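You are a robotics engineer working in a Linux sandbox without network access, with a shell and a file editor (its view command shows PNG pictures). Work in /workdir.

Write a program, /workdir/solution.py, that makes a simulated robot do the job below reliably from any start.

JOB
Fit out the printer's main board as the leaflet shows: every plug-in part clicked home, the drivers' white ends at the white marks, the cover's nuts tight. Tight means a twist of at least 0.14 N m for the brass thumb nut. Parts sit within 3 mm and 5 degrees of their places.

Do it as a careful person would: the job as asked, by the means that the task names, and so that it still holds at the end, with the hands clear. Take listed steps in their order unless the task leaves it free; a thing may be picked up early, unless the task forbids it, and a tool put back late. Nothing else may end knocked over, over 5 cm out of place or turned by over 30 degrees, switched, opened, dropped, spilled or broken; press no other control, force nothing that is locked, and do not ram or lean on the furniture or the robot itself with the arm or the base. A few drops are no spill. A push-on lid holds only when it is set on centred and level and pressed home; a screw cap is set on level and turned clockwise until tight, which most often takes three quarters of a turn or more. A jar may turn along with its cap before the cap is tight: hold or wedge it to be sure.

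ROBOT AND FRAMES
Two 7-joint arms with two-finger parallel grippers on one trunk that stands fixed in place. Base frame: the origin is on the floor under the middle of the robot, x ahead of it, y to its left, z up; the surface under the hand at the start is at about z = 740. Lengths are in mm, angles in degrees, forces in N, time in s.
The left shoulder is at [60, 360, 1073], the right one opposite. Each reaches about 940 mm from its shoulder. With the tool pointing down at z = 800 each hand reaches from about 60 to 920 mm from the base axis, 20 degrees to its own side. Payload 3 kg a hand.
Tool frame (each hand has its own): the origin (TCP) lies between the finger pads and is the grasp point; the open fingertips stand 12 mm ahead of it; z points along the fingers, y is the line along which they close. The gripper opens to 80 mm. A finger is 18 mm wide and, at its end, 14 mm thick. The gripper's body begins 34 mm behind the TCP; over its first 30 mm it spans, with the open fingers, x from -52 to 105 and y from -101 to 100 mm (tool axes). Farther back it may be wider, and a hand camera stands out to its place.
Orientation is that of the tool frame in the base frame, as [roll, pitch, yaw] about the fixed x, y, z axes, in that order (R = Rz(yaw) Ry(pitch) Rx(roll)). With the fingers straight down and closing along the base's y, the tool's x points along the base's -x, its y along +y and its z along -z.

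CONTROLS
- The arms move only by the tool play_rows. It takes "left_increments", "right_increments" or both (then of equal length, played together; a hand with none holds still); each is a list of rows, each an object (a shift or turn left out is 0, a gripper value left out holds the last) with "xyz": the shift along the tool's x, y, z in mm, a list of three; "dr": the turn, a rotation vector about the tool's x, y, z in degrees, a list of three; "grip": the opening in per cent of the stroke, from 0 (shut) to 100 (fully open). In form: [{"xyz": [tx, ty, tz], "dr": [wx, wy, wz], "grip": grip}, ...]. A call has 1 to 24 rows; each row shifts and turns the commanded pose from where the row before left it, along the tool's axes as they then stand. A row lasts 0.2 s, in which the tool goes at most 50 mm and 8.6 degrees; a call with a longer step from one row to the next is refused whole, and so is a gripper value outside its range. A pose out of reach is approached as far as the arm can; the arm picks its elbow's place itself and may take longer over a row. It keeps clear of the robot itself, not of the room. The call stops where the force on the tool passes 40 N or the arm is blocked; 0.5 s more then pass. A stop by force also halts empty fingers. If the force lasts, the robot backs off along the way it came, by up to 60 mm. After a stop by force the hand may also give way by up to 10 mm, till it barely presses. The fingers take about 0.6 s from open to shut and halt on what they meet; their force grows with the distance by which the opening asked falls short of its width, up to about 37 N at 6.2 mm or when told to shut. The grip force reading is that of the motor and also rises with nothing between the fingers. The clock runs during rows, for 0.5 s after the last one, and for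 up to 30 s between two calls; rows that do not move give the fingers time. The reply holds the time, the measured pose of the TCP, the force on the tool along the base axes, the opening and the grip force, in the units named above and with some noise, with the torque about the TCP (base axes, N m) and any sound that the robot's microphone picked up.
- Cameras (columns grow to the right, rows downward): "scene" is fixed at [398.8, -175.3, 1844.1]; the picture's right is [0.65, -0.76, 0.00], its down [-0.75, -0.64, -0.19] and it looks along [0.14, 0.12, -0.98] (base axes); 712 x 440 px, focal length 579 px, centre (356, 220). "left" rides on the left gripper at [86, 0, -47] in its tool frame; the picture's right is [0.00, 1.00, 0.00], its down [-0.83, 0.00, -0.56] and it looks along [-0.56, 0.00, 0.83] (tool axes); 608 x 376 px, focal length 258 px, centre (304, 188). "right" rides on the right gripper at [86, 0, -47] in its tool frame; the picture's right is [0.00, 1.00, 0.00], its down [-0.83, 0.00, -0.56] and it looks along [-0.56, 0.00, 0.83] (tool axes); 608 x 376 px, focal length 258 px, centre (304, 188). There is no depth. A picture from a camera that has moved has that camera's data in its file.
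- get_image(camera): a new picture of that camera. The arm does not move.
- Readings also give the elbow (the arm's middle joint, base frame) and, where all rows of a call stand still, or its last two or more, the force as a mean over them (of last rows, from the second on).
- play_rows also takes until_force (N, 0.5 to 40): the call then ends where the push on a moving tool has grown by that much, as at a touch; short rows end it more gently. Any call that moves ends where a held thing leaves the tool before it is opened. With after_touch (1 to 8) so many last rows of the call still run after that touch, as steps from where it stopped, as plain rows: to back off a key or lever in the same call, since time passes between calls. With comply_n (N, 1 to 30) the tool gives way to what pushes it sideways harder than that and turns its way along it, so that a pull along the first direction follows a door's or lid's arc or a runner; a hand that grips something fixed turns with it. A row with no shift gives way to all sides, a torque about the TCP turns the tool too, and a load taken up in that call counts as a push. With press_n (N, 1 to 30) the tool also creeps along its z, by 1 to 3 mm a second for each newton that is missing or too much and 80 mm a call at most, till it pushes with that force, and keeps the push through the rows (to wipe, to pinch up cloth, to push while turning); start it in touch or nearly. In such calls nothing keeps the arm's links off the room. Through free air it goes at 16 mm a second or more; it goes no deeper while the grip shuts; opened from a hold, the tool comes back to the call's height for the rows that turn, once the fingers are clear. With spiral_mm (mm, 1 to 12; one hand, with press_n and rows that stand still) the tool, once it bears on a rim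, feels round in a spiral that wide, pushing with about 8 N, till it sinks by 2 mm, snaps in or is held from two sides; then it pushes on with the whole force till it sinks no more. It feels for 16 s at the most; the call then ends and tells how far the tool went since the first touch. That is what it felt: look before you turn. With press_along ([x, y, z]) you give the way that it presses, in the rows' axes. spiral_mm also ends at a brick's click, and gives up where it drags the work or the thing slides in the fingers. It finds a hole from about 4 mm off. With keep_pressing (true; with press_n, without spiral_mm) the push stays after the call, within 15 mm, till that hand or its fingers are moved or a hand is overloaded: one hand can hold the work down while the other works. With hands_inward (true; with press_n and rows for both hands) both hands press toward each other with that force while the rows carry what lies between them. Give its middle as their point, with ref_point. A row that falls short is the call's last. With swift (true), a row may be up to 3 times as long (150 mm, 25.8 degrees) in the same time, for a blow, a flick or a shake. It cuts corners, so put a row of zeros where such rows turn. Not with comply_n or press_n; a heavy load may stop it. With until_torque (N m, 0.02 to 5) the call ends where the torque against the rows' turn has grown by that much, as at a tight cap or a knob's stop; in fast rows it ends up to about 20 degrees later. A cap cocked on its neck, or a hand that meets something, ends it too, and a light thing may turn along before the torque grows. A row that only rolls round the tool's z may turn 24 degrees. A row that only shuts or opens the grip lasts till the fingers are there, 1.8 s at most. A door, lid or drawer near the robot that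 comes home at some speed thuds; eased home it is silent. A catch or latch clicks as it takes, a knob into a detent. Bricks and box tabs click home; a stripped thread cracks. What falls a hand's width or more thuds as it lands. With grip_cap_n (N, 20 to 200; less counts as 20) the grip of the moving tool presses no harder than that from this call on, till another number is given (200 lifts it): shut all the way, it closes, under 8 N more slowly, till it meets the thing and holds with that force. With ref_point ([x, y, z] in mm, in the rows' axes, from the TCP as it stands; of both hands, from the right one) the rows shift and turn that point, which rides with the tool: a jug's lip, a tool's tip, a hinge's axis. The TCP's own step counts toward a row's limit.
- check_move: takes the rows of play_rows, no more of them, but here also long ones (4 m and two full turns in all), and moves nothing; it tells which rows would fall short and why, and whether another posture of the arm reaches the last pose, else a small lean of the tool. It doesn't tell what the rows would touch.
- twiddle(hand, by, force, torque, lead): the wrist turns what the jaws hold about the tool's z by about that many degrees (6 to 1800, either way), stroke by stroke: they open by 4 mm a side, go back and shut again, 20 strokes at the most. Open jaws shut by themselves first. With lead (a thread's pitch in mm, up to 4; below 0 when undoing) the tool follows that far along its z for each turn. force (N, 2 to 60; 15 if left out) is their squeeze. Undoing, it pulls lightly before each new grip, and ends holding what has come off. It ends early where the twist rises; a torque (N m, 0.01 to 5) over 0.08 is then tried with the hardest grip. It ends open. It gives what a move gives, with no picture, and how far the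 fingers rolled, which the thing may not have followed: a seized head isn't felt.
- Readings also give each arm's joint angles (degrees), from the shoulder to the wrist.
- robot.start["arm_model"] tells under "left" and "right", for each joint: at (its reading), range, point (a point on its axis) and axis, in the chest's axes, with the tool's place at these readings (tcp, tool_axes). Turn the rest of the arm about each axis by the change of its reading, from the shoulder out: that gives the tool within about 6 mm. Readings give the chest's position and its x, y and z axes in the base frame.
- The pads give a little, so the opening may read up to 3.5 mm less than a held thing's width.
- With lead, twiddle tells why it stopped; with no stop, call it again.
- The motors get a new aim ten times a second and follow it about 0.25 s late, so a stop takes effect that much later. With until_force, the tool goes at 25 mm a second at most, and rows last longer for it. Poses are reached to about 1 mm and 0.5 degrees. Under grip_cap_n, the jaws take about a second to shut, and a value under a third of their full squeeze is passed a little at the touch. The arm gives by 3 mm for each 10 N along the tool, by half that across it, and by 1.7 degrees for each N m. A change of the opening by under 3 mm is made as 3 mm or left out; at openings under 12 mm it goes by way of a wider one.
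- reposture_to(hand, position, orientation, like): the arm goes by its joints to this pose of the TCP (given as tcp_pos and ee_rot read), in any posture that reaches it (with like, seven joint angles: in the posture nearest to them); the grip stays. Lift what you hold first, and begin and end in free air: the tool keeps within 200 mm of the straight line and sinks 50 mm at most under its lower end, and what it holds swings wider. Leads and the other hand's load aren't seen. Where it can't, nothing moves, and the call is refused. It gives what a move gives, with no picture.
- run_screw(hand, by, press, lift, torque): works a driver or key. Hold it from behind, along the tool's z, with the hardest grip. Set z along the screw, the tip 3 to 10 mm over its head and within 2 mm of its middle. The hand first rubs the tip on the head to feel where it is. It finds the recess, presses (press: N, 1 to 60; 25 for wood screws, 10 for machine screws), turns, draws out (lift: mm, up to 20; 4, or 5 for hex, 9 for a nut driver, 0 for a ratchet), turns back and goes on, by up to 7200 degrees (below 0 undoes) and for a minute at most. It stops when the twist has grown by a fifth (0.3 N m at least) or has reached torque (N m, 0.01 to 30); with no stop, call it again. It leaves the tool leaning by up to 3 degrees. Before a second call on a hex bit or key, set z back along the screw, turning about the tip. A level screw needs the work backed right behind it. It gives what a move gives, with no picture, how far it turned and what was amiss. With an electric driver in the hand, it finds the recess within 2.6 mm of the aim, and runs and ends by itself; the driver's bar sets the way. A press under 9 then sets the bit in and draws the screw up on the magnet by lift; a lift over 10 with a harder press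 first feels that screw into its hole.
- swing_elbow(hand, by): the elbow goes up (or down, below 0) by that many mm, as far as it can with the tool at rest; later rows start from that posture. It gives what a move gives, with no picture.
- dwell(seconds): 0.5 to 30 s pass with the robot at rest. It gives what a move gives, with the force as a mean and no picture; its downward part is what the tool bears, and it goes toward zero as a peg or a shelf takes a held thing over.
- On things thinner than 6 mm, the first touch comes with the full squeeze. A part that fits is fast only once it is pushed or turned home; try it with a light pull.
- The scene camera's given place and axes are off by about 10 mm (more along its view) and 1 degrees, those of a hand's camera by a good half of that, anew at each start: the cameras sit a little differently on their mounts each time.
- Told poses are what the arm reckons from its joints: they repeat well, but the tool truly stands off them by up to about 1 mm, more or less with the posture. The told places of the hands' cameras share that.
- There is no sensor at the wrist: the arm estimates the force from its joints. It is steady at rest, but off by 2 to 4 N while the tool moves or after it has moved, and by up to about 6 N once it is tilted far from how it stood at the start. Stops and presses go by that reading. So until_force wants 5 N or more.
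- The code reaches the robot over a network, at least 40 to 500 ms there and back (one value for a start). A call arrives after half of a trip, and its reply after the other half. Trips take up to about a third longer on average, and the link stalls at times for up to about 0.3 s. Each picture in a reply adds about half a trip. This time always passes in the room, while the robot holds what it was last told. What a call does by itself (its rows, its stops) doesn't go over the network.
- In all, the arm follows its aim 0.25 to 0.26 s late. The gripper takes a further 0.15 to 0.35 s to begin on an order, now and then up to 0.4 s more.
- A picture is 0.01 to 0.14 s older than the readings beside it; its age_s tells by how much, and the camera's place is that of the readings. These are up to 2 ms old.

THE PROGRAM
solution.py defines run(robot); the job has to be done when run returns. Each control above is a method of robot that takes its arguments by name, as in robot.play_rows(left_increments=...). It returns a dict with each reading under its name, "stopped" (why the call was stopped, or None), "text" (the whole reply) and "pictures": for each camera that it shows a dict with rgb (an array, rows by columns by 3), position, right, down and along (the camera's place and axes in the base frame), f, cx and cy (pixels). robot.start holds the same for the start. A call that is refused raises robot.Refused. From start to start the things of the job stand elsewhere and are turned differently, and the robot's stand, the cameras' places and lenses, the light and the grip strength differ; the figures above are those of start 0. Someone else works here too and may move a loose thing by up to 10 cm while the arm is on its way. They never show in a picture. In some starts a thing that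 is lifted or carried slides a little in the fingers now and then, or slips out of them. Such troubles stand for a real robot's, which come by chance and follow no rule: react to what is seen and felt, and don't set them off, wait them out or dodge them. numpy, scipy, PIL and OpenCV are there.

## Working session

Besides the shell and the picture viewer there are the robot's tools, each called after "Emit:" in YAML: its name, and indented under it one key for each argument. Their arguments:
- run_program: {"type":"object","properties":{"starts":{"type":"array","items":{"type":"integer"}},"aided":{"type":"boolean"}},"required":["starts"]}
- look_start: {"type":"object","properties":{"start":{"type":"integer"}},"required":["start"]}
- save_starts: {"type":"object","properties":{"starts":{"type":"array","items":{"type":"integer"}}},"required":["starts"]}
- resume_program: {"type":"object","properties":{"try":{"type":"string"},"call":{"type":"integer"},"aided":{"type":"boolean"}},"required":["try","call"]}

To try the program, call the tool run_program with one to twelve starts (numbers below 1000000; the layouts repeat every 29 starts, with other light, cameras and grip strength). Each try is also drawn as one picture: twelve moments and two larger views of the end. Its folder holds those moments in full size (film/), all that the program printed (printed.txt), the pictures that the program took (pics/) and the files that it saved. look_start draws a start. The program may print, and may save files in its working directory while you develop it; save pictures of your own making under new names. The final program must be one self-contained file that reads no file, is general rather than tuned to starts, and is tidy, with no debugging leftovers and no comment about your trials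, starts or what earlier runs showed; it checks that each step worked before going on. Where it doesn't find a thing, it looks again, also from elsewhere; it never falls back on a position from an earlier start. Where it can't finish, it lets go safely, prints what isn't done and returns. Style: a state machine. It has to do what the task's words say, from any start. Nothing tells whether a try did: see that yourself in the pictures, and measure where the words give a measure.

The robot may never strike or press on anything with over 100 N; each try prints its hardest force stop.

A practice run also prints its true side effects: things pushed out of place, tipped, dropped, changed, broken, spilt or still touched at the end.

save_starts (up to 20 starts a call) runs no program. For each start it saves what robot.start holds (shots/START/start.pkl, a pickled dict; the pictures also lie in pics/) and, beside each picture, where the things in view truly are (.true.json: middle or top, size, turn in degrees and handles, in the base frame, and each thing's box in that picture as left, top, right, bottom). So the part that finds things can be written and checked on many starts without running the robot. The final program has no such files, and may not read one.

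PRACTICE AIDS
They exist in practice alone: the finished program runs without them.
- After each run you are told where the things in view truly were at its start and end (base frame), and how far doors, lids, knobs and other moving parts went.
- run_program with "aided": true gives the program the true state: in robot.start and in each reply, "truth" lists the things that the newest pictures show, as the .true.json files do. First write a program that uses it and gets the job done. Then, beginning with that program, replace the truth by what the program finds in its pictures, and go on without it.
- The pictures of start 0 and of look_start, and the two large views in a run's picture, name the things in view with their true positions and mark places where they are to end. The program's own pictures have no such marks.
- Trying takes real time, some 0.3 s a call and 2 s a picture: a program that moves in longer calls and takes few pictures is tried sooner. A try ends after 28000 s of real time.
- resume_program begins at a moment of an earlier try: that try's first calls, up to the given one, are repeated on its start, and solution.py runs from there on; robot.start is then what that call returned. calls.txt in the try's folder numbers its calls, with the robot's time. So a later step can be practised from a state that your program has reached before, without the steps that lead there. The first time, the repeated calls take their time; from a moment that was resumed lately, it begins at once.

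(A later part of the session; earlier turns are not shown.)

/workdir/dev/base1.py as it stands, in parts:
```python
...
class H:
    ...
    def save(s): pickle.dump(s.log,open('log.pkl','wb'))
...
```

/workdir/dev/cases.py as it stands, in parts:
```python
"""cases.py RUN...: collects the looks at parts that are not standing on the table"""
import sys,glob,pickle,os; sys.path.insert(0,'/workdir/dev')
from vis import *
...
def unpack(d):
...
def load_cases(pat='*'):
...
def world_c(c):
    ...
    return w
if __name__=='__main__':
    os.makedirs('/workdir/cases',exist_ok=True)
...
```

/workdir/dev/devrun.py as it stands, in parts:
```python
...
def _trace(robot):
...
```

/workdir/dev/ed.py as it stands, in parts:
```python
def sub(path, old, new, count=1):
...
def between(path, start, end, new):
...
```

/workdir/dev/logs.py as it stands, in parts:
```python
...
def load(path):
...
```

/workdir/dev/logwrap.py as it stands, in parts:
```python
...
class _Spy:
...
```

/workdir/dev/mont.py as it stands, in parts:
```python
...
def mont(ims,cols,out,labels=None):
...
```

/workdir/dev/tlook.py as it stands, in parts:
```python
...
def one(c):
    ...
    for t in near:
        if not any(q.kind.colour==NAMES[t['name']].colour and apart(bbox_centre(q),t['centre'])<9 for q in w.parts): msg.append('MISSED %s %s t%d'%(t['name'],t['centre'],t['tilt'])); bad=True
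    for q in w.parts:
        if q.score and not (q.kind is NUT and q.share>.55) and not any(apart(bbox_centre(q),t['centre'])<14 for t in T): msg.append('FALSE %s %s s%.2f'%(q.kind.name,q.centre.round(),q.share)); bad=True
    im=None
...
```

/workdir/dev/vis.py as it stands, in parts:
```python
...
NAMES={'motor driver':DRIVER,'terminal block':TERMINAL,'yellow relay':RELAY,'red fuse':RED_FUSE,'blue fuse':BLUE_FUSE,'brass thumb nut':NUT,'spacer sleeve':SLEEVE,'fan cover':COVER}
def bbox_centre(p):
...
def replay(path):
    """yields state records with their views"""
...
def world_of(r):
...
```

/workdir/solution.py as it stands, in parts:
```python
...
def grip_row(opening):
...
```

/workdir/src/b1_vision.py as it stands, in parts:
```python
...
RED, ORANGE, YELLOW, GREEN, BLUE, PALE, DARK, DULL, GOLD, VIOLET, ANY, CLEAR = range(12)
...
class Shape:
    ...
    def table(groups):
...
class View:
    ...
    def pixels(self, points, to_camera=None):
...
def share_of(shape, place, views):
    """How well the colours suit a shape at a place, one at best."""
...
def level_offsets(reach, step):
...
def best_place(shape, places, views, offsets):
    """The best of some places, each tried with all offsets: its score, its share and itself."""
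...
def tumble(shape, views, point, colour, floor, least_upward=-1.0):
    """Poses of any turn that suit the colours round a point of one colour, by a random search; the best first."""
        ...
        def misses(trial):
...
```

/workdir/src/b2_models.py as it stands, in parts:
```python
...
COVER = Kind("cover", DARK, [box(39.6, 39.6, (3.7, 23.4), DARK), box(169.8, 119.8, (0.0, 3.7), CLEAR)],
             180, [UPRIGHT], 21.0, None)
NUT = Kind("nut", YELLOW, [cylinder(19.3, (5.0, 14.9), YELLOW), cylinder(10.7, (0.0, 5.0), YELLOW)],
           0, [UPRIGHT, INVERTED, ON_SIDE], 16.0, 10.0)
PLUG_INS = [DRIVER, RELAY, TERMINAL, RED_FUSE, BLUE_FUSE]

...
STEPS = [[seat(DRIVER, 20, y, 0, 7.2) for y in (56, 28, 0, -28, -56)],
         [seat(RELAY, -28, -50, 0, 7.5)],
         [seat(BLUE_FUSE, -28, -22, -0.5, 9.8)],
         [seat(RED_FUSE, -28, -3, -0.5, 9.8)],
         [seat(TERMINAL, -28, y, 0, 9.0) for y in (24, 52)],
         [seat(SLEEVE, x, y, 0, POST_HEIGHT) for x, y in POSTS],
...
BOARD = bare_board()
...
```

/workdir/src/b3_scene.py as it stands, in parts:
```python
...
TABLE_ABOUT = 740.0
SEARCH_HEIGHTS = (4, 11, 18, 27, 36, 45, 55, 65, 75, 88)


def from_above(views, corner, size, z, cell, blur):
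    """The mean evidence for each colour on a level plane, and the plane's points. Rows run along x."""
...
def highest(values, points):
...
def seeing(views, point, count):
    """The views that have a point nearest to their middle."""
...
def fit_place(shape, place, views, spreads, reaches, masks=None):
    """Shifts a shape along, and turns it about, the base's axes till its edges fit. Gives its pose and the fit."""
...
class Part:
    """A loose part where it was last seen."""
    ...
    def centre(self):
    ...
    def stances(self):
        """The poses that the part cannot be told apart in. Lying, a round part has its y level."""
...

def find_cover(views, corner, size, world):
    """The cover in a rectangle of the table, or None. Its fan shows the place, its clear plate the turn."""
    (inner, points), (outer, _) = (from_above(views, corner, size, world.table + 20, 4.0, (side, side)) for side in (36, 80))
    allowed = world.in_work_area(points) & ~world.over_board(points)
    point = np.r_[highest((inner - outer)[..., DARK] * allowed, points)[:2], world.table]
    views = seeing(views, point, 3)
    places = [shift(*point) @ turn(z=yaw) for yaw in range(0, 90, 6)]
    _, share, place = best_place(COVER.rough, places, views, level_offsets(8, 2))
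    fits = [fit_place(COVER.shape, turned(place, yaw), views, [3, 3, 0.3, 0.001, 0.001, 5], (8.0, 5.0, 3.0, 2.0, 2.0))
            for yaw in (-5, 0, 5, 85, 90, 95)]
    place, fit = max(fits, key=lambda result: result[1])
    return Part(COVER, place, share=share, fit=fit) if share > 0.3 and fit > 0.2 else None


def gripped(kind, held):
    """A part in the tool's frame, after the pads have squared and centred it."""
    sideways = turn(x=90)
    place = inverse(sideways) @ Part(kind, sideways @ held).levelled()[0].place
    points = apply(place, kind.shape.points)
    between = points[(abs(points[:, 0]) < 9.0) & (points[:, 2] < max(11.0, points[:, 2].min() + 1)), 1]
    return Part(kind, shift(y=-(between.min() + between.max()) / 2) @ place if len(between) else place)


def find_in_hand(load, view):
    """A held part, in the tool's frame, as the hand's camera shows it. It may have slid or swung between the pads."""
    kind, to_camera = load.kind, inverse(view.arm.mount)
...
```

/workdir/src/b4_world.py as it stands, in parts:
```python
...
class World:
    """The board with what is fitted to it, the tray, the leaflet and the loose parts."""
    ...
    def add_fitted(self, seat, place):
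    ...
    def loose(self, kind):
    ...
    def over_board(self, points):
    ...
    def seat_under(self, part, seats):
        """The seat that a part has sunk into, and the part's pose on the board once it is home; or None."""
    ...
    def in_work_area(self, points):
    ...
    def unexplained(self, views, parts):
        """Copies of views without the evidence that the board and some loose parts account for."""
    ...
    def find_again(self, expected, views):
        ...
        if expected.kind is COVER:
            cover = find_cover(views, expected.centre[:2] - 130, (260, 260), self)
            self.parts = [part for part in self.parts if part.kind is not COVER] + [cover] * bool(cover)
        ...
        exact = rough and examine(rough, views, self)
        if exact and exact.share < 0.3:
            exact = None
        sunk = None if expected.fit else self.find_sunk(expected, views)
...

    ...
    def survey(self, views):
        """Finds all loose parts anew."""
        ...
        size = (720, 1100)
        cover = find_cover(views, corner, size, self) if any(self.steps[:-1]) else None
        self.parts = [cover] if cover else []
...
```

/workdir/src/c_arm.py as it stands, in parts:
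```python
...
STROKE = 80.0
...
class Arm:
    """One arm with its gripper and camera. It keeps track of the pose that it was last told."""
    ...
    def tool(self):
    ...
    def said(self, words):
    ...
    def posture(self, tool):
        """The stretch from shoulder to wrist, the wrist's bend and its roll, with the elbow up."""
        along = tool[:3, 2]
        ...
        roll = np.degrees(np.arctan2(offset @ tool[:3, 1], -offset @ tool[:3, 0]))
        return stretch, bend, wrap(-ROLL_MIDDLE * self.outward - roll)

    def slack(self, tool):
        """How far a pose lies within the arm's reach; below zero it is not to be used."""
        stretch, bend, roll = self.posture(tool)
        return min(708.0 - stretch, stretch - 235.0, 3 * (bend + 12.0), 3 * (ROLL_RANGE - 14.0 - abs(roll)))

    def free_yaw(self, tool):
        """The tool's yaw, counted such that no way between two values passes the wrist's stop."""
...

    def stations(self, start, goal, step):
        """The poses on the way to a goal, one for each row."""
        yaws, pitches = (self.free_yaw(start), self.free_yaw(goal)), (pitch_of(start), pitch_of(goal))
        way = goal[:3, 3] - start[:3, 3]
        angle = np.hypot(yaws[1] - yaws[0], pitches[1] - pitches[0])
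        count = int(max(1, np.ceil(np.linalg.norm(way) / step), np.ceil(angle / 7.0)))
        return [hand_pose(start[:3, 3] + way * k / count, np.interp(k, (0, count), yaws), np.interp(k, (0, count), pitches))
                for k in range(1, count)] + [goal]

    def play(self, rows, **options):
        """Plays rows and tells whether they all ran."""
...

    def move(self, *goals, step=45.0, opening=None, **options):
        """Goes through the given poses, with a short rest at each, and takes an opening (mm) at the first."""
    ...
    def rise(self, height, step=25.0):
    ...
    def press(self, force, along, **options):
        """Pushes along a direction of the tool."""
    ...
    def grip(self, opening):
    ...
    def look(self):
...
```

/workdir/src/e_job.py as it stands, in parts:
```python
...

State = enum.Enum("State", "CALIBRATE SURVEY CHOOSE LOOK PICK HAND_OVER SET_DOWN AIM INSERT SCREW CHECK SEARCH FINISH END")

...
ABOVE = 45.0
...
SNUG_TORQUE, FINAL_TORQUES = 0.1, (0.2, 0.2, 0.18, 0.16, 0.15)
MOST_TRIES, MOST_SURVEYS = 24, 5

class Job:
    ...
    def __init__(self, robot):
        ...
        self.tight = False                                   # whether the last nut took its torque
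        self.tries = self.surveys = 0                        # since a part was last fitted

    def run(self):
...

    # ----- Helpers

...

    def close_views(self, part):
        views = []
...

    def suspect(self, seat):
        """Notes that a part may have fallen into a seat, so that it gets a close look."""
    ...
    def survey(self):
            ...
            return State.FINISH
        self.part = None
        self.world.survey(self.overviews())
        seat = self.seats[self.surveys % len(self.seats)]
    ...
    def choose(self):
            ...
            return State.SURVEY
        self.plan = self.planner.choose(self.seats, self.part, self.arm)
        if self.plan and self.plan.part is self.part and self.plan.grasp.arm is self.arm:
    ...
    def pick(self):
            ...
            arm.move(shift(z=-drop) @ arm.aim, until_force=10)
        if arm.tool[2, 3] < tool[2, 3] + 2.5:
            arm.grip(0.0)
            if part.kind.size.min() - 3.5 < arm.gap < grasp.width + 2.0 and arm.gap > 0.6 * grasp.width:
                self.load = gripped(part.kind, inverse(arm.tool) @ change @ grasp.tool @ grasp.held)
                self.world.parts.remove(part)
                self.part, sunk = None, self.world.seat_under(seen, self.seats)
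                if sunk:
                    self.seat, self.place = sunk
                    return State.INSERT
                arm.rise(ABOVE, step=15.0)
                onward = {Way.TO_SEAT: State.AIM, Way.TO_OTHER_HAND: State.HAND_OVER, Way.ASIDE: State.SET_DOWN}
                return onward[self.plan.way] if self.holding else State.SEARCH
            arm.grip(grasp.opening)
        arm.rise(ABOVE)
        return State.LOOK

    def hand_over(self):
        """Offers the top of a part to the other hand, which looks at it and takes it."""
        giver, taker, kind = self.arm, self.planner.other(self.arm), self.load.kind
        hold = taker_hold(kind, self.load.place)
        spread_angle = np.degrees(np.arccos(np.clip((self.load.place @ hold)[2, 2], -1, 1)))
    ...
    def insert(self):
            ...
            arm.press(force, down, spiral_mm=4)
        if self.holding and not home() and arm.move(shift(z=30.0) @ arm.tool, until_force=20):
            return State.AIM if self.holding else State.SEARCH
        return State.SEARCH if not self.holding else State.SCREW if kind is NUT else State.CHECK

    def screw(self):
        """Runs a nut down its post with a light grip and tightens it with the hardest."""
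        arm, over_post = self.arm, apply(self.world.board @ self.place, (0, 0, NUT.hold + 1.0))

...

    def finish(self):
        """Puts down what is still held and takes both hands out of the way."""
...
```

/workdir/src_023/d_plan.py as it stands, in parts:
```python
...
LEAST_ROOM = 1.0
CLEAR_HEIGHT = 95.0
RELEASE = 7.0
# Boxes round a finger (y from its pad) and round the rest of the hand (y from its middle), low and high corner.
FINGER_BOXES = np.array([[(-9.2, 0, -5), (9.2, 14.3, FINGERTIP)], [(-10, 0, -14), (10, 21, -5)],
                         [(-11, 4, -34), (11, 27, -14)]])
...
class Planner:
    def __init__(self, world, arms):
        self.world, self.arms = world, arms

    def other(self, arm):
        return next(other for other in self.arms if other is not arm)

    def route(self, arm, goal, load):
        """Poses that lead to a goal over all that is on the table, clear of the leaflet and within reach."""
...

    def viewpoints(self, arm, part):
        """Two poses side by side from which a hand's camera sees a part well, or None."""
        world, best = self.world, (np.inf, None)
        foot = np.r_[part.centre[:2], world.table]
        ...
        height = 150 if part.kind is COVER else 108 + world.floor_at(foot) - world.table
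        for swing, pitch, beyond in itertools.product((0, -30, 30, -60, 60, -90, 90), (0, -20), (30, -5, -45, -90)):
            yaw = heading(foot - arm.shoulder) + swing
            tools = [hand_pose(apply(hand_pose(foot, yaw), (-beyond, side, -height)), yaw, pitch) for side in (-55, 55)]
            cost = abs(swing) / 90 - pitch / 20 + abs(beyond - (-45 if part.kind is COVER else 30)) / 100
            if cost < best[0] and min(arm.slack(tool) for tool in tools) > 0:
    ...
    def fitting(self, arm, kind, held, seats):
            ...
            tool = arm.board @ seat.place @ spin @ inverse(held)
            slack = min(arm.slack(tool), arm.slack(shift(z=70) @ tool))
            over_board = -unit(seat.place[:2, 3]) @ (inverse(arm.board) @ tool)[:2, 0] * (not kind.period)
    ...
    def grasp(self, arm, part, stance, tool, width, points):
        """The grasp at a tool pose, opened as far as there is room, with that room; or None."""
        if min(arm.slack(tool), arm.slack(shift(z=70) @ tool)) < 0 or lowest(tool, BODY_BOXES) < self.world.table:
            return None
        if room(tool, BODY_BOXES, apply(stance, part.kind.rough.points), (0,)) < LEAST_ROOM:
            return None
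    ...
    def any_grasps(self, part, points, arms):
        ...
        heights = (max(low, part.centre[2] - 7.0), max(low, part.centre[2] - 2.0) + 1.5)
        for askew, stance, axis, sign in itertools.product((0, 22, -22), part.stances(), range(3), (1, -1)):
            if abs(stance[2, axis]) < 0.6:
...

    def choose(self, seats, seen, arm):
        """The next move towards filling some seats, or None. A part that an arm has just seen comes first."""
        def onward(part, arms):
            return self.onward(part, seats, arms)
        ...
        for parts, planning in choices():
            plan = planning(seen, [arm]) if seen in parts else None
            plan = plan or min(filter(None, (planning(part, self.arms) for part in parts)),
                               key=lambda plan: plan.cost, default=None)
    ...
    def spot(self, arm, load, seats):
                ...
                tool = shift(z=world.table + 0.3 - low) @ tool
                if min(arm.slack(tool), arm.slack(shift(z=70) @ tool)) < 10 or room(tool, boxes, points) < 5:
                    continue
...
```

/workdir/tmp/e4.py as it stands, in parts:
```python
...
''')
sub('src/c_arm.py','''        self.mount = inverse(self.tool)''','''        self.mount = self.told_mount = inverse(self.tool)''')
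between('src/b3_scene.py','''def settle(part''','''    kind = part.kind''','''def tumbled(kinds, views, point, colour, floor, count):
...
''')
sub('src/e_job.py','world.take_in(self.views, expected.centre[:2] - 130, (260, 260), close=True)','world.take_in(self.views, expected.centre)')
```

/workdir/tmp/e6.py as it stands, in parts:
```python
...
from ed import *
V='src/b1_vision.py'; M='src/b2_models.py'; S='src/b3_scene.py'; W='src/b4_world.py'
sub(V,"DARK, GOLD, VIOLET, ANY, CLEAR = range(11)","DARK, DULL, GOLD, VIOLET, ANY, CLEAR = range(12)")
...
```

```bash
cd /workdir; cat > dev/tsurvey.py <<'E'
"""tsurvey.py PATTERN: reruns the surveys offline (cases of state survey, and the first overviews of runs)"""
import sys; sys.path.insert(0,'/workdir/dev')
from cases import *
from multiprocessing import Pool
def one(c):
    if isinstance(c,str):
        R=replay(c); r=R[0]; views=r['views'][:8]; w=world_of(R[1]); name=c.split('/')[-1]
        truth=list({(t['name'],tuple(t['centre'])):t for v in views for t in v.truth or [] if t['name'] in NAMES and 'centre' in t}.values())
    else: w=world_c(c); views=[unpack(d) for d in c['views']]; truth=c['truth']; name=c['name']
    t0=time.process_time(); w.survey(views); dt=time.process_time()-t0; msg=[]
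    fitted=[apply(w.board@s.place,s.kind.middle) for st,l in zip(STEPS,w.steps) for s in st if not any(s is o for o in l)]
    T=[t for t in truth if not any(apart(t['centre'],f)<4 and abs(t['centre'][2]-f[2])<9 for f in fitted)]
    for t in T:
        q=[q for q in w.parts if q.kind.colour==NAMES[t['name']].colour and apart(bbox_centre(q),t['centre'])<12]
        if not q: msg.append('MISSED %s %s t%d'%(t['name'],t['centre'],t['tilt']))
        elif q[0].kind is not NAMES[t['name']]: msg.append('%s as %s'%(t['name'],q[0].kind.name))
    for q in w.parts:
        if not (q.kind is NUT and q.share>.55) and not any(apart(bbox_centre(q),t['centre'])<14 for t in T): msg.append('FALSE %s %s s%.2f'%(q.kind.name,q.centre.round(),q.share))
    return name,dt,len(w.loose(NUT)),msg
if __name__=='__main__':
    C=[c for c in load_cases(sys.argv[1]) if c['state']=='survey']
    if len(sys.argv)>2: C=sorted(glob.glob(f'/workdir/runs/{sys.argv[2]}'))+C
    with Pool(2) as P: res=P.map(one,C,1)
    for n,t,k,msg in res: print(n,'%.0fs'%t,k,'; '.join(msg)[:220])
E
export OMP_NUM_THREADS=1 OPENBLAS_NUM_THREADS=1; time python dev/tsurvey.py '*' '023_*'
```

```text
023_start10 7s 4 
023_start11 7s 4 
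023_start12 7s 4 
023_start13 7s 4 
023_start4 9s 4 
023_start5 8s 4 
023_start6 6s 4 MISSED spacer sleeve [905.0, 98.0, 760.0] t0; FALSE sleeve [920.  98. 745.] s0.93
023_start7 8s 4 
023_start8 7s 4 
023_start9 10s 4 
023_start6:334 2s 4 MISSED terminal block [602.0, -146.0, 769.0] t0
023_start6:372 2s 4 MISSED spacer sleeve [905.0, 98.0, 760.0] t0; MISSED terminal block [602.0, -146.0, 769.0] t0; FALSE sleeve [919.  99. 746.] s0.93
024_start14:98 12s 4 
024_start14:150 10s 4 
024_start14:196 10s 4 
024_start14:243 7s 4 
024_start15:258 9s 4 
024_start15:306 8s 4 
024_start15:351 8s 4 FALSE sleeve [872. 499. 770.] s0.52; FALSE relay [929. 519. 771.] s0.38
024_start15:400 5s 4 
024_start15:486 6s 4 
024_start15:516 6s 4 MISSED spacer sleeve [780.0, -1.0, 760.0] t0
024_start15:542 4s 4 
024_start15:572 7s 4 
024_start15:602 7s 4 FALSE sleeve [868. 507. 762.] s0.71; FALSE relay [916. 515. 765.] s0.33
024_start16:543 1s 4 
024_start16:567 2s 4 MISSED fan cover [706.0, -547.0, 752.0] t0
024_start16:614 2s 5 yellow relay as nut
024_start16:637 1s 5 MISSED fan cover [706.0, -547.0, 752.0] t0; yellow relay as nut
024_start16:663 1s 5 yellow relay as nut
024_start17:155 7s 4 
024_start17:783 1s 2 
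024_start17:890 1s 1 
024_start17:913 1s 1 
024_start17:935 1s 1 
024_start17:961 1s 1 
024_start17:987 1s 1 
024_start18:262 9s 4 
024_start19:196 6s 4 
024_start19:248 6s 4 
024_start19:325 6s 4 
024_start19:382 4s 4 
real	2m6.540s
user	4m2.582s
sys	0m3.575s
```

```bash
cd /workdir; cat > tmp/miss.py <<'E'
import sys; sys.path.insert(0,'/workdir/dev')
from cases import *
ims=[];lab=[]
for c in load_cases('024_start15'):
    if c['name']=='024_start15:602':
        pt=np.array((880,507,762.)); print(c['r']['board'][:3,3],c['r']['furniture'][0][:3,3])
        for v in seeing([unpack(d) for d in c['views']],pt,2):
            im=Image.fromarray(v.rgb.astype('uint8')); d=ImageDraw.Draw(im); x,y=v.pixels(pt); d.ellipse([x-12,y-12,x+12,y+12],outline='red'); ims.append(im); lab.append('')
mont(ims,2,'tmp/a.png',lab)
E
python tmp/miss.py
```

```text
[680.02 -70.25 755.46] [883.02 -65.5  739.05]
```

View /workdir/tmp/a.png

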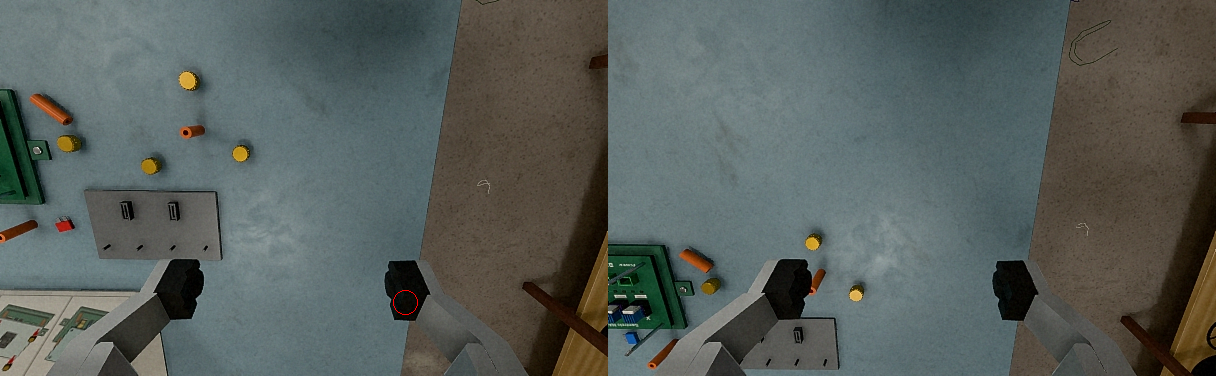

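```bash
cd /workdir; cat dev/ed.py dev/logs.py; python - <<'E'
import re,glob,collections,numpy as np
T=collections.defaultdict(list)
for f in glob.glob('/workdir/runs/02[34]_*/trace.txt'):
    L=open(f).read().split('\n')
    for i,l in enumerate(L):
        m=re.search(r'choose>PICK (\D+) \[',l)
        if m: kind=m.group(1)
        m=re.search(r'aim>(\w+) .* s(-?[\d.]+) f([\d.]+)',l)
        if m:
            nxt=[x for x in L[i+1:i+8] if '>' in x][0]; ok='insert>CHECK' in nxt or 'insert>SCREW' in nxt
            T[kind,ok].append((float(m.group(2)),float(m.group(3))))
        m=re.search(r'look>CHOOSE cover .* s(-?[\d.]+) f([\d.]+)',l)
        if m: T['lookcover',True].append((float(m.group(1)),float(m.group(2))))
for k in sorted(T):
    a=np.array(T[k]); print(k,len(a),'share',np.percentile(a[:,0],[0,10,50]).round(2),'fit',np.percentile(a[:,1],[0,10,50]).round(2), a.tolist() if not k[1] else '')
E
```

```text
def sub(path, old, new, count=1):
    path='/workdir/'+path; s=open(path).read(); assert s.count(old)>=1, (path, old); open(path,'w').write(s.replace(old,new,count))
def between(path, start, end, new):
    path='/workdir/'+path; s=open(path).read(); a=s.index(start); b=s.index(end,a+1) if end else len(s); open(path,'w').write(s[:a]+new+s[b:])
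import pickle,sys,glob,numpy as np
sys.path.insert(0,'/workdir/dev')
from mont import *
np.set_printoptions(suppress=True,linewidth=200,precision=2)
def load(path):
    out=[]
    with open(path if path.endswith('.pkl') else path+'/log.pkl','rb') as f:
        while True:
            try: out.append(pickle.load(f))
            except Exception: break
    import cv2
    for e in out:
        if e['call']=='get_image':
            for p in e['reply']['pictures'].values():
                if p['rgb'].ndim<3: p['rgb']=cv2.imdecode(p['rgb'],1)
    return out
def shots(log):
    last=log[0]['reply']; out=[]
    for e in log[1:]:
        if e['call']=='get_image':
            cam=e['args']['camera']; out.append({'cam':cam,'tag':e['tag'],'pic':e['reply']['pictures'][cam],'read':last,'n':e['n'],'truth':e['reply'].get('truth')})
        elif e['call'] not in('note','check_move'): last=e['reply']
    return out
class Fake:
    def __init__(s,start): s.start=start
('blue fuse', True) 12 share [0.56 0.69 0.73] fit [0.46 0.57 0.67] 
('cover', False) 1 share [1. 1. 1.] fit [0. 0. 0.] [[1.0, 0.0]]
('cover', True) 10 share [0.99 0.99 1.  ] fit [0.48 0.52 0.69] 
('driver', False) 29 share [-0.02  0.57  0.89] fit [0.   0.   0.23] [[1.0, 0.0], [1.0, 0.0], [1.0, 0.0], [1.0, 0.0], [1.0, 0.0], [0.89, 0.67], [0.89, 0.67], [1.0, 0.0], [1.0, 0.0], [1.0, 0.0], [1.0, 0.0], [0.57, 0.44], [0.55, 0.48], [0.58, 0.58], [-0.02, 0.23], [-0.02, 0.23], [1.0, 0.0], [0.88, 0.48], [0.84, 0.5], [0.83, 0.47], [0.84, 0.49], [0.85, 0.52], [1.0, 0.0], [1.0, 0.0], [0.87, 0.74], [0.84, 0.73], [0.85, 0.77], [1.0, 0.0], [0.94, 0.72]]
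('driver', True) 75 share [0.78 0.81 0.87] fit [0.4  0.46 0.57] 
('lookcover', True) 11 share [0.63 0.72 0.75] fit [0.63 0.65 0.77] 
('nut', False) 7 share [0.95 0.96 1.  ] fit [0. 0. 0.] [[0.95, 0.35], [0.99, 0.5], [0.96, 0.6], [1.0, 0.0], [1.0, 0.0], [1.0, 0.0], [1.0, 0.0]]
('nut', True) 38 share [0.89 0.94 0.99] fit [0.24 0.29 0.38] 
('red fuse', False) 1 share [1. 1. 1.] fit [0. 0. 0.] [[1.0, 0.0]]
('red fuse', True) 12 share [-0.67 -0.06  0.66] fit [0.41 0.49 0.67] 
('relay', False) 1 share [1. 1. 1.] fit [0. 0. 0.] [[1.0, 0.0]]
('relay', True) 12 share [0.81 0.96 0.98] fit [0.58 0.64 0.74] 
('sleeve', False) 5 share [1. 1. 1.] fit [0. 0. 0.] [[1.0, 0.0], [1.0, 0.0], [1.0, 0.0], [1.0, 0.0], [1.0, 0.0]]
('sleeve', True) 43 share [0.83 0.9  0.98] fit [0.47 0.87 0.93] 
('terminal block', False) 18 share [0.86 0.86 0.91] fit [0.   0.   0.28] [[1.0, 0.0], [1.0, 0.0], [1.0, 0.28], [1.0, 0.0], [1.0, 0.0], [0.92, 0.47], [0.92, 0.31], [0.92, 0.34], [0.86, 0.28], [0.86, 0.28], [0.87, 0.27], [0.87, 0.27], [0.86, 0.32], [0.89, 0.25], [0.91, 0.53], [0.91, 0.51], [0.9, 0.4], [0.9, 0.4]]
('terminal block', True) 20 share [0.81 0.87 0.89] fit [0.36 0.42 0.59] 
```

```bash
cd /workdir; grep -n 'aim>INSERT' runs/023_*/trace.txt | grep -E ' s-0| s0\.[0-4]' | cut -c1-170; cat dev/show.py
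```

```text
runs/023_start4/trace.txt:104: 314 t 624 c 0.3 l -10 aim>INSERT gap 18.0 held [-0.2  0.1 26. ] p-0.1 s-0.14 f0.74 seat [-28.  -3.] board [ 0.2 -0.  -0. ]
runs/023_start7/trace.txt:107: 338 t 586 c 0.3 l -11 aim>INSERT gap 17.9 held [-0.4 -0.1 25.7] p0.1 s-0.67 f0.85 seat [-28.  -3.] board [ 0.1 -0.1 -0. ]
"""show.py RUN:N[:half] ... -> tmp/a.png: the views of the state that begins at call N, with the result drawn"""
import sys; sys.path.insert(0,'/workdir/dev')
from vis import *
ims=[];labels=[];cache={}
for a in sys.argv[1:]:
    run,n,*h=a.split(':'); R=cache.setdefault(run,None) or replay('runs/'+run); cache[run]=R
    i,r=[(i,r) for i,r in enumerate(R) if r['n']==int(n) and r['views']][0]
    nx=R[i+1]; p=nx['part'] or r['part']
    for v in r['views'][:2]:
        c=p.centre if p else (v.tool@r['load'].place)[:3,3]
        px=v.pixels(c).astype(int); w=int(h[0]) if h else 55; box=[px[0]-w,px[1]-w*3//4,px[0]+w,px[1]+w*3//4]
        items=[(p.kind.shape,p.place)] if nx['part'] else []
        ims.append(overlay(v,items,max(1,round(165/w)),box).resize((330,248),Image.BICUBIC)); labels.append(a)
    for t in v.truth or []:
        if 'centre' in t and apart(t['centre'],c)<22: print(a,t['name'],t['centre'],t['yaw'],t['tilt'],t['foot_top_z'])
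mont(ims,4,'tmp/a.png',labels)
```

```bash
cd /workdir; cat > tmp/miss.py <<'E'
import sys; sys.path.insert(0,'/workdir/dev')
from vis import *
R=replay('runs/023_start7'); r=[r for r in R if r['n']==338][0]; v=r['views'][0]
p=v.tool@r['load'].place; px=v.pixels(apply(p,(0,0,15))).astype(int); print(v.rgb[px[1],px[0]],v.rgb[px[1]+4,px[0]])
im=Image.fromarray(v.rgb.astype('uint8')); im.save('tmp/a.png')
E
python tmp/miss.py
```

```text
[67. 15.  2.] [66. 15.  2.]
```

View /workdir/tmp/a.png

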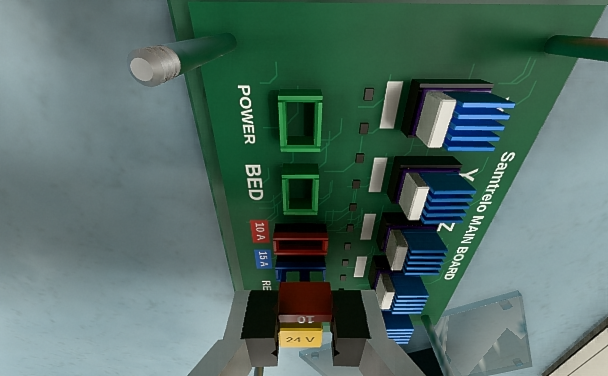

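```bash
cd /workdir; grep -h -o 'heard[^|]*' runs/02[34]_*/trace.txt | sed -E 's/[0-9.]+/N/g' | sort | uniq -c; cat > tmp/e7.py <<'E'
import sys; sys.path.insert(0,'/workdir/dev')
from ed import *
V='src/b1_vision.py'; M='src/b2_models.py'; S='src/b3_scene.py'; W='src/b4_world.py'; A='src/c_arm.py'; P='src/d_plan.py'; J='src/e_job.py'
# --- arm
between(A,"    def stations(","    def play(",'''    def stations(self, start, goal, step):
        """The poses on the way to a goal, one for each row."""
        ends = [np.r_[tool[:3, 3], self.free_yaw(tool), pitch_of(tool), rotation_vector(inverse(squared(tool)) @ tool)]
                for tool in (start, goal)]
        way, swing, lean = (np.linalg.norm(values) for values in np.split(ends[1] - ends[0], (3, 5)))
        count = int(np.ceil(max(1, way / step, (swing + lean) / 7.0)))
        return [hand_pose(values[:3], *values[3:5]) @ turn(*values[5:]) for values in np.linspace(*ends, count + 1)[1:]]

''')
sub(A,'''"""The stretch from shoulder to wrist, the wrist's bend and its roll, with the elbow up."""''','''"""The wrist's place, its bend and its roll, with the elbow up."""''')
sub(A,"        return stretch, bend, wrap(","        return self.shoulder + span, bend, wrap(")
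sub(A,"""        stretch, bend, roll = self.posture(tool)
""","""        wrist, bend, roll = self.posture(tool)
        stretch = np.linalg.norm(wrist - self.shoulder)
""")
# --- planner
sub(P,"CLEAR_HEIGHT = 95.0\n","CLEAR_HEIGHT, WRIST_HEIGHT = 95.0, 150.0\n")
sub(P,"""        self.world, self.arms = world, arms
""","""        self.world, self.arms = world, arms
        self.misses = []        # the tool poses of grasps that failed
""")
sub(P,"    def route(",'''    def leeway(self, arm, tool):
        """How far a low pose and the way up from it lie within reach, with the wrist above all on the table."""
        return min(arm.slack(tool), arm.slack(shift(z=70) @ tool),
                   3 * (arm.posture(tool)[0][2] - self.world.table - WRIST_HEIGHT))

    def route(''')
sub(P,"slack = min(arm.slack(tool), arm.slack(shift(z=70) @ tool))","slack = self.leeway(arm, tool)")
sub(P,"""        if min(arm.slack(tool), arm.slack(shift(z=70) @ tool)) < 0 or lowest(tool, BODY_BOXES) < self.world.table:
            return None
""","""        if self.leeway(arm, tool) < 0 or lowest(tool, BODY_BOXES) < self.world.table:
            return None
        if any((abs(tool - miss) < (0.15, 0.15, 0.15, 2.5)).all() for miss in self.misses):
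            return None
""")
sub(P,"if min(arm.slack(tool), arm.slack(shift(z=70) @ tool)) < 10 or","if self.leeway(arm, tool) < 10 or")
sub(P,'''    def viewpoints(self, arm, part):
        """Two poses side by side from which a hand's camera sees a part well, or None."""
''','''    def viewpoints(self, arm, part, attempt=0):
        """Two poses side by side from which a hand's camera sees a part well, from a new side at each attempt; or None."""
''')
sub(P,"cost = abs(swing) / 90 - pitch","cost = abs(swing - SWINGS[attempt % len(SWINGS)]) / 90 - pitch")
sub(P,"itertools.product((0, -30, 30, -60, 60, -90, 90), (0, -20)","itertools.product(SWINGS, (0, -20)")
sub(P,"RELEASE = 7.0\n","RELEASE = 7.0\nSWINGS = (0, -60, 60, -30, 30, -90, 90)\n")
sub(P,"itertools.product((0, 22, -22), part.stances()","itertools.product((0, 22, -22, 40, -40), part.stances()")
sub(P,'''    def choose(self, seats, seen, arm):
        """The next move towards filling some seats, or None. A part that an arm has just seen comes first."""
''','''    def choose(self, seats, seen, arm, insist):
        """The next move towards filling some seats, or None.

        Among equals, a part that an arm has just seen comes first; if insisted on, it does so with any grasp.
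        """
''')
sub(P,'''            plan = planning(seen, [arm]) if seen in parts else None
''','''            plan = seen in parts and (planning(seen, [arm]) or insist and self.aside(seen, [arm]))
''')
# --- world
sub(W,"        if exact and exact.share < 0.3:\n","        if exact and (exact.share < 0.3 or exact.fit < 0.2):\n")
# --- job
between(J,"        self.tries = self.surveys = 0                        # since","    # ----- Helpers",'''        self.pushes = 0                                      # how often the held part has failed to go in
        self.tries, self.surveys, self.looks = 0, 0, []      # since a part was last fitted

    def run(self):
        state = State.CALIBRATE
        while state is not State.END:
            try:
                state = getattr(self, state.name.lower())()
            except (self.robot.Refused, ValueError, cv2.error) as fault:
                print(f"{state.name} was broken off: {fault}")
                state = State.END if state is State.FINISH else State.RECOVER
        for step in filter(None, self.world.steps if self.world else STEPS):
            print(f"Not done: {len(step)} x {step[0].kind.name}")

''')
sub(J,'State = enum.Enum("State", "CALIBRATE SURVEY CHOOSE LOOK PICK HAND_OVER SET_DOWN AIM INSERT SCREW CHECK SEARCH FINISH END")',
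'''State = enum.Enum("State", """CALIBRATE SURVEY CHOOSE LOOK PICK HAND_OVER SET_DOWN AIM INSERT SCREW CHECK
                              SEARCH RECOVER FINISH END""")''')
sub(J,"    def finish(self):",'''    def recover(self):
        """Goes on after a state was broken off."""
        self.tries, self.part = self.tries + 2, None
        for arm in self.arms:
            arm.aim = arm.tool
        if self.tries > MOST_TRIES:
            return State.FINISH
        return State.SET_DOWN if self.load else State.CHOOSE if self.world else State.CALIBRATE

    def finish(self):''')
between(J,"    def close_views(","    def suspect(",'''    def looks_at(self, part):
        """How many close looks have been taken where a part is."""
        return sum(apart(point, part.centre) < 25 for point in self.looks)

    def close_views(self, part):
        views = []
        for tool in self.planner.viewpoints(self.arm, part, self.looks_at(part)) or ():
            self.travel(tool, STROKE)
            views.append(self.arm.look())
        self.looks.append(part.centre)
        return views

    def comes_free(self):
        """Lifts what is gripped a little and tells whether it is loose. What has popped out is pressed back."""
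        free = self.arm.move(shift(z=6.0) @ self.arm.aim, step=1.0, until_force=8) or not self.holding
        if self.arm.said("pop"):
            self.arm.press(PLUG_FORCE, -self.arm.tool[2, :3])
            return False
        return free

''')
sub(J,"""        self.part = None
        self.world.survey(self.overviews())""","""        self.part, self.planner.misses = None, []
        self.world.survey(self.overviews())""")
sub(J,"self.planner.choose(self.seats, self.part, self.arm)","self.planner.choose(self.seats, self.part, self.arm, self.part and self.looks_at(self.part) > 2)")
between(J,"        if arm.tool[2, 3] < tool[2, 3] + 2.5:","    def hand_over(",'''        if arm.tool[2, 3] < tool[2, 3] + 2.5:
            arm.grip(0.0)
            held, sunk = inverse(arm.tool) @ change @ grasp.tool @ grasp.held, self.world.seat_under(seen, self.seats)
            if (max(part.kind.size.min() - 3.5, 0.6 * grasp.width) < arm.gap < grasp.width + 2.0
                    and (sunk or not self.world.over_board(part.centre) or self.comes_free())):
                self.world.parts.remove(part)
                self.part, self.load, self.pushes = None, gripped(part.kind, held), 0
                if sunk:
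                    self.seat, self.place = sunk
                    return State.INSERT
                if self.holding:
                    arm.rise(ABOVE, step=15.0)
                onward = {Way.TO_SEAT: State.AIM, Way.TO_OTHER_HAND: State.HAND_OVER, Way.ASIDE: State.SET_DOWN}
                return onward[self.plan.way] if self.holding else State.SEARCH
            arm.grip(grasp.opening)
        self.planner.misses.append(grasp.tool)
        arm.rise(ABOVE)
        return State.LOOK

''')
sub(J,"""        if self.holding and not home() and arm.move(shift(z=30.0) @ arm.tool, until_force=20):
            return State.AIM if self.holding else State.SEARCH
""","""        if self.holding and not home() and arm.move(shift(z=30.0) @ arm.tool, until_force=20):
            self.pushes += 1
            if self.pushes < MOST_PUSHES:
                return State.AIM
            self.suspect(self.seat)
            return State.SET_DOWN
""")
sub(J,"MOST_TRIES, MOST_SURVEYS = 24, 5","MOST_TRIES, MOST_SURVEYS, MOST_PUSHES = 30, 5, 2")
sub(J,"            self.tries = self.surveys = 0\n","            self.tries, self.surveys, self.looks, self.planner.misses = 0, 0, [], []\n")
# --- cover
between(S,"def find_cover(","def gripped(",'''def find_cover(views, corner, size, world):
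    """The cover in a rectangle of the table, or None. Its fan shows the place, its clear plate the turn."""
    maps = [from_above(views, corner, size, world.table + height, 4.0, (side, side))
            for height in FAN_HEIGHTS for side in (36, 80)]
    votes, points = (np.array(values) for values in zip(*maps))
    votes, points = (votes[::2] - votes[1::2])[..., DARK], points[::2]
    point = highest(votes * (world.in_work_area(points) & (world.over_board(points) | (points[..., 2] < world.table + 50))), points)
    views = seeing(views, point, 3)

    def fitted(place, spreads, angles):
        fits = [fit_place(COVER.shape, place @ turn(z=angle), views, spreads, (8.0, 5.0, 3.0, 2.0, 2.0)) for angle in angles]
        return [Part(COVER, place, share=share_of(COVER.shape, place, views), fit=fit) for place, fit in fits]

    places = [shift(*point[:2], world.table) @ turn(z=yaw) for yaw in range(0, 90, 6)]
    flat = best_place(COVER.rough, places, views, level_offsets(12, 2))[2]
    options = fitted(flat, [3, 3, 0.3, 0.001, 0.001, 5], (-5, 0, 5, 85, 90, 95))
    if max(option.fit for option in options) < 0.6:
        for place in tumble(COVER.rough, views, point, DARK, world.table, 0.75)[:6]:
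            place = fit_place(FAN, place, views, [3, 3, 3, 6, 6, 6], (5.0, 4.0, 3.0, 2.0, 2.0))[0]
            options += fitted(place, [2, 2, 2, 3, 3, 3], (0, 90))
    cover = max(options, key=lambda option: option.fit + 0.5 * option.share)
    return cover if cover.share > 0.3 and cover.fit > 0.2 else None


''')
sub(S,"SEARCH_HEIGHTS = (4, 11, 18, 27, 36, 45, 55, 65, 75, 88)\n","SEARCH_HEIGHTS, FAN_HEIGHTS = (4, 11, 18, 27, 36, 45, 55, 65, 75, 88), (20, 40, 60, 80)\n")
sub(M,"PLUG_INS = [","FAN = Shape(COVER.shape.prisms[:1])\nPLUG_INS = [")
sub(W,"cover = find_cover(views, expected.centre[:2] - 130, (260, 260), self)","cover = find_cover(self.unexplained(views, []), expected.centre[:2] - 130, (260, 260), self)")
sub(W,"cover = find_cover(views, corner, size, self)","cover = find_cover(self.unexplained(views, []), corner, size, self)")
E
python tmp/e7.py
cat > dev/resume.py <<'E'


# ======== development only: takes up the state that an earlier try had at a CHOOSE ========
def _restore(job, path, n):
    log = []
    with open(path + '/log.pkl', 'rb') as f:
        while True:
            try: e = _pickle.load(f)
            except Exception: break
            if e['call'] in ('start', 'note'): log.append(e)
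    r = [e for e in log if e.get('state') == 'choose' and e['n'] == n][0]
    kinds = {st[0].kind.name: st[0].kind for st in STEPS}
    now = job.robot.start; job.robot.start = log[0]['reply']
    job.arms = [Arm(job.robot, side) for side in ('left', 'right')]
    for a, m, b in zip(job.arms, r['mounts'], r['boards']):
        a.reply, a.mount, a.board = now, m, b; a.aim = a.tool
    job.arm = job.arms[r['arm'] == 'right']
    w = job.world = World.__new__(World); w.board = r['board']; w.leaflet, w.tray = r['furniture']
    w.parts = [Part(kinds[k], p) for k, p in r['parts']]; w.assembly, w.steps = BOARD, STEPS
    for st, left in zip(STEPS, r['steps']):
        for s in st:
            if not any(np.allclose(s.place, p) for p in left): w.add_fitted(s, s.place)
    job.planner = Planner(w, job.arms)
def run(robot):
    path, n = open('/workdir/tmp/resume.txt').read().split()[:2] if _os.path.exists('/workdir/tmp/resume.txt') else _RESUME
    robot = _Spy(robot); start = robot.start; _trace(robot)
    job = Job.__new__(Job)
    job.__dict__.update(robot=robot, part=None, views=[], plan=None, load=None, seat=None, place=None, doubted=False, tight=False, pushes=0, tries=0, surveys=1, looks=[])
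    _restore(job, path, int(n))
    Job.calibrate = lambda self: State.CHOOSE
    job.run()
E
grep -n "cover" runs/023_start{4,5,7,8,9}/trace.txt | grep 'choose>LOOK' | cut -c1-120; sed -n 1,12p dev/build.sh; head -c 600 runs/023_start4/calls.txt
```

```text
      1 heard: pop
    120 heard: snap
     14 heard: snap 
      2 heard: thud
      4 heard: thud 
      1 heard: thud, thud
runs/023_start4/trace.txt:171: 472 t 768 c 0.2 r   1 choose>LOOK cover [ 700. -298.  753.] TO_SEAT o12 p0
runs/023_start5/trace.txt:168: 468 t 790 c 0.9 r  -0 choose>LOOK cover [ 626. -342.  754.] TO_SEAT o12 p0
runs/023_start7/trace.txt:183: 533 t 917 c 0.1 r  -0 choose>LOOK cover [ 705. -284.  753.] TO_SEAT o12 p0
runs/023_start8/trace.txt:159: 429 t 868 c 0.3 r  25 choose>LOOK cover [ 703. -340.  753.] TO_SEAT o12 p0
runs/023_start8/trace.txt:167: 445 t 904 c 0.3 r   6 choose>LOOK cover [ 698. -309.  754.] TO_SEAT o12 p0
runs/023_start9/trace.txt:162: 427 t 661 c 0.3 r  -1 choose>LOOK cover [ 650. -316.  754.] TO_SEAT o12 p-0
#!/bin/bash
# build.sh [dev [extra]]
cd /workdir
cat src/*.py > solution.py
if [ "$1" = dev ]; then cat dev/logwrap.py dev/devrun.py $2 >> solution.py; fi
python -m pyflakes solution.py 2>/dev/null || python -c "import ast;ast.parse(open('solution.py').read())"
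1 2.5 s play_rows
2 3.6 s swing_elbow
3 5.2 s reposture_to
4 7.0 s play_rows
5 7.3 s get_image
6 9.6 s play_rows
7 9.9 s get_image
8 12.4 s play_rows
9 12.7 s get_image
10 14.9 s play_rows
11 15.2 s get_image
12 18.3 s play_rows
13 19.4 s swing_elbow
14 21.0 s reposture_to
15 23.0 s play_rows
16 23.4 s get_image
17 25.5 s play_rows
18 25.8 s get_image
19 28.3 s play_rows
20 28.6 s get_image
21 30.8 s play_rows
22 31.1 s get_image
23 36.6 s play_rows
24 36.9 s get_image
25 40.5 s play_rows
26 40.8 s get_image
27 45.0 s play_rows
28 45.3 s get_image
29 49.1 s play_rows
30 49.4 s get_image
31 52.
```

```bash
cd /workdir; cat > dev/resume.py <<'E'


# ======== development only: takes up the state that an earlier try had at a CHOOSE ========
def run(robot):
    import base64
    first, r = _pickle.loads(base64.b64decode(_STATE))
    now = robot.start
    class R:
        start = dict(now, arm_model=first['arm_model'], pictures={k: dict(p, rgb=np.zeros((2, 2, 3))) for k, p in first['pictures'].items()}, **{k: v for k, v in first.items() if k.startswith(('left_', 'right_', 'chest'))})
        def __getattr__(s, k): return getattr(robot, k)
    spy = _Spy(R()); _trace(spy)
    job = Job(spy)
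    kinds = {st[0].kind.name: st[0].kind for st in STEPS}
    for a, m, b in zip(job.arms, r['mounts'], r['boards']):
        a.reply, a.mount, a.board = r['reply'], m, b; a.aim = a.tool
    job.arm = job.arms[r['arm'] == 'right']
    w = job.world = World.__new__(World); w.board = r['board']; w.leaflet, w.tray = r['furniture']
    w.parts = [Part(kinds[k], p) for k, p in r['parts']]; w.assembly, w.steps = BOARD, STEPS
    for st, left in zip(STEPS, r['steps']):
        for s in st:
            if not any(np.allclose(s.place, p) for p in left): w.add_fitted(s, s.place)
    job.planner = Planner(w, job.arms); job.surveys = 1
    Job.calibrate = lambda self: State.CHOOSE
    if _UNTIL:
        choose = Job.choose
        Job.choose = lambda self: choose(self) if any(st and st[0].kind.name == _UNTIL for st in self.world.steps) else State.END
    job.run()
E
cat > dev/mkresume.py <<'E'
"""mkresume.py RUN_startN CALL [until=kind] [drops="{...}"] [seed=N]: builds a solution.py that goes on from a CHOOSE of that try"""
import sys,pickle,base64,subprocess; sys.path.insert(0,'/workdir/dev')
opt=dict(a.split('=',1) for a in sys.argv[3:]); log=[]
with open(f'/workdir/runs/{sys.argv[1]}/log.pkl','rb') as f:
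    while True:
        try: log.append(pickle.load(f))
        except Exception: break
first=log[0]['reply']; first={k:v for k,v in first.items() if k!='truth'}; first['pictures']={k:{a:b for a,b in p.items() if a!='rgb'} for k,p in first['pictures'].items()}
last=first
for e in log[1:]:
    if e.get('state')=='choose' and e['n']==int(sys.argv[2]): r=dict(e,reply={k:v for k,v in last.items() if k!='truth'},prisms=None); break
    if e['call'] not in('note','get_image'): last=e['reply']
subprocess.run(['/workdir/dev/build.sh','dev','dev/resume.py'])
with open('/workdir/solution.py','a') as f:
    f.write('\n_STATE = %r\n_UNTIL = %r\n'%(base64.b64encode(pickle.dumps((first,r))),opt.get('until')))
    if 'drops' in opt: f.write(open('/workdir/dev/drops.py').read()+'\n_DROP = %s\n_SEED = %s\n_MOST = 99\n_TOTAL = %s\n'%(opt['drops'],opt.get('seed',0),opt.get('total',99)))
E
cat > dev/drops.py <<'E'


# ======== development only: lets go of parts on the way, to practise the recovery ========
_DROP = {'driver': .25, 'relay': .5, 'blue fuse': .5, 'red fuse': .5, 'terminal block': .4, 'sleeve': .3, 'cover': .6, 'nut': .3}
_SEED, _MOST, _TOTAL = 0, 2, 99
_run0 = run
def run(robot):
    rng = np.random.default_rng(_SEED + int(abs(robot.start['left_tcp_pos'][0]) * 1000 + abs(robot.start['right_tcp_pos'][1]) * 77))
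    S = {'armed': False, 'count': {}, 'job': None}
    aim0, play0 = Job.aim, Arm.play
    def aim(self):
        k = self.load.kind.name; key = (k, len(self.seats)); S['job'] = self; S['key'] = key
        S['armed'] = rng.random() < _DROP.get(k, 0) and S['count'].get(key, 0) < _MOST and sum(S['count'].values()) < _TOTAL
        r = aim0(self); S['armed'] = False
        return r
    def play(self, rows, **options):
        if not (S['armed'] and len(rows) >= 4 and not options): return play0(self, rows, **options)
        S['armed'] = False; S['count'][S['key']] = S['count'].get(S['key'], 0) + 1; S['job'].tries = 0; S['job'].looks = []
        n = len(rows); k = int(rng.integers(max(0, n - 7), n)) if rng.random() < .7 else int(rng.integers(0, n))
        rows = [dict(r) for r in rows[:k + 2]]; rows[k].update(grip_row(self.gap + 8))
        play0(self, rows); play0(self, [{}]); play0(self, [grip_row(0)])
        if self.gap < 2.5: self.reply = dict(self.reply, text=self.reply['text'] + '\nthe held thing left the tool', stopped='lost')
        self.aim = self.tool
        return False
    Job.aim, Arm.play = aim, play
    _run0(robot)
E
python dev/mkresume.py 023_start5 468 until=cover drops="{'cover':1}" total=6 seed=1; python -c "import ast;ast.parse(open('solution.py').read())"
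```

```text
(no output)
```

Emit:
resume_program:
  try: "023_start5"
  call: 468
  aided: true

```text
start 5: the program ran to its end; ended at 987 s after 107 calls; force stops 0; side effects: none; picture: runs/025_start5/film.png
truly, at the start (base frame, mm): spacer sleeve middle [677.0, 191.0, 760.0], turned -141.0 degrees; spacer sleeve middle [863.0, 263.0, 760.0], turned -160.0 degrees; spacer sleeve middle [749.0, 352.0, 760.0], turned 41.0 degrees; spacer sleeve middle [543.0, -70.0, 760.0], turned -99.0 degrees; fan cover middle [626.0, -342.0, 752.0], turned -135.0 degrees; motor driver middle [459.0, 292.0, 751.0], turned 8.0 degrees; motor driver middle [420.0, 109.0, 751.0], turned -139.0 degrees; motor driver middle [493.0, 152.0, 751.0], turned -94.0 degrees; motor driver middle [469.0, 28.0, 751.0], turned -75.0 degrees; motor driver middle [538.0, 116.0, 751.0], turned 25.0 degrees; terminal block middle [784.0, -70.0, 751.0], turned -141.0 degrees; terminal block middle [847.0, -130.0, 751.0], turned 150.0 degrees; red fuse middle [781.0, 46.0, 743.0], turned -114.0 degrees; blue fuse middle [641.0, 312.0, 743.0], turned -128.0 degrees; yellow relay middle [572.0, -109.0, 753.0], turned 65.0 degrees; brass thumb nut middle [795.0, 320.0, 748.0], turned -2.0 degrees
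truly, at the end (base frame, mm): spacer sleeve middle [630.0, 5.0, 776.0], turned 29.0 degrees; spacer sleeve middle [630.0, -145.0, 776.0], turned 28.0 degrees; spacer sleeve middle [731.0, 5.0, 776.0], turned -169.0 degrees; spacer sleeve middle [730.0, -145.0, 776.0], turned -85.0 degrees; fan cover middle [680.0, -70.0, 808.0], turned 90.0 degrees; motor driver middle [700.0, -14.0, 767.0], turned -91.0 degrees; motor driver middle [700.0, -42.0, 767.0], turned -90.0 degrees; motor driver middle [700.0, -70.0, 767.0], turned -90.0 degrees; motor driver middle [700.0, -98.0, 767.0], turned -90.0 degrees; motor driver middle [700.0, -126.0, 767.0], turned -89.0 degrees; terminal block middle [652.0, -46.0, 768.0], turned -90.0 degrees; terminal block middle [652.0, -18.0, 768.0], turned -90.0 degrees; red fuse middle [652.0, -73.0, 765.0], turned -90.0 degrees; blue fuse middle [652.0, -92.0, 766.0], turned -90.0 degrees; yellow relay middle [652.0, -120.0, 769.0], turned 90.0 degrees; brass thumb nut middle [683.0, 130.0, 748.0], turned 103.0 degrees
Not done: 4 x nut
```

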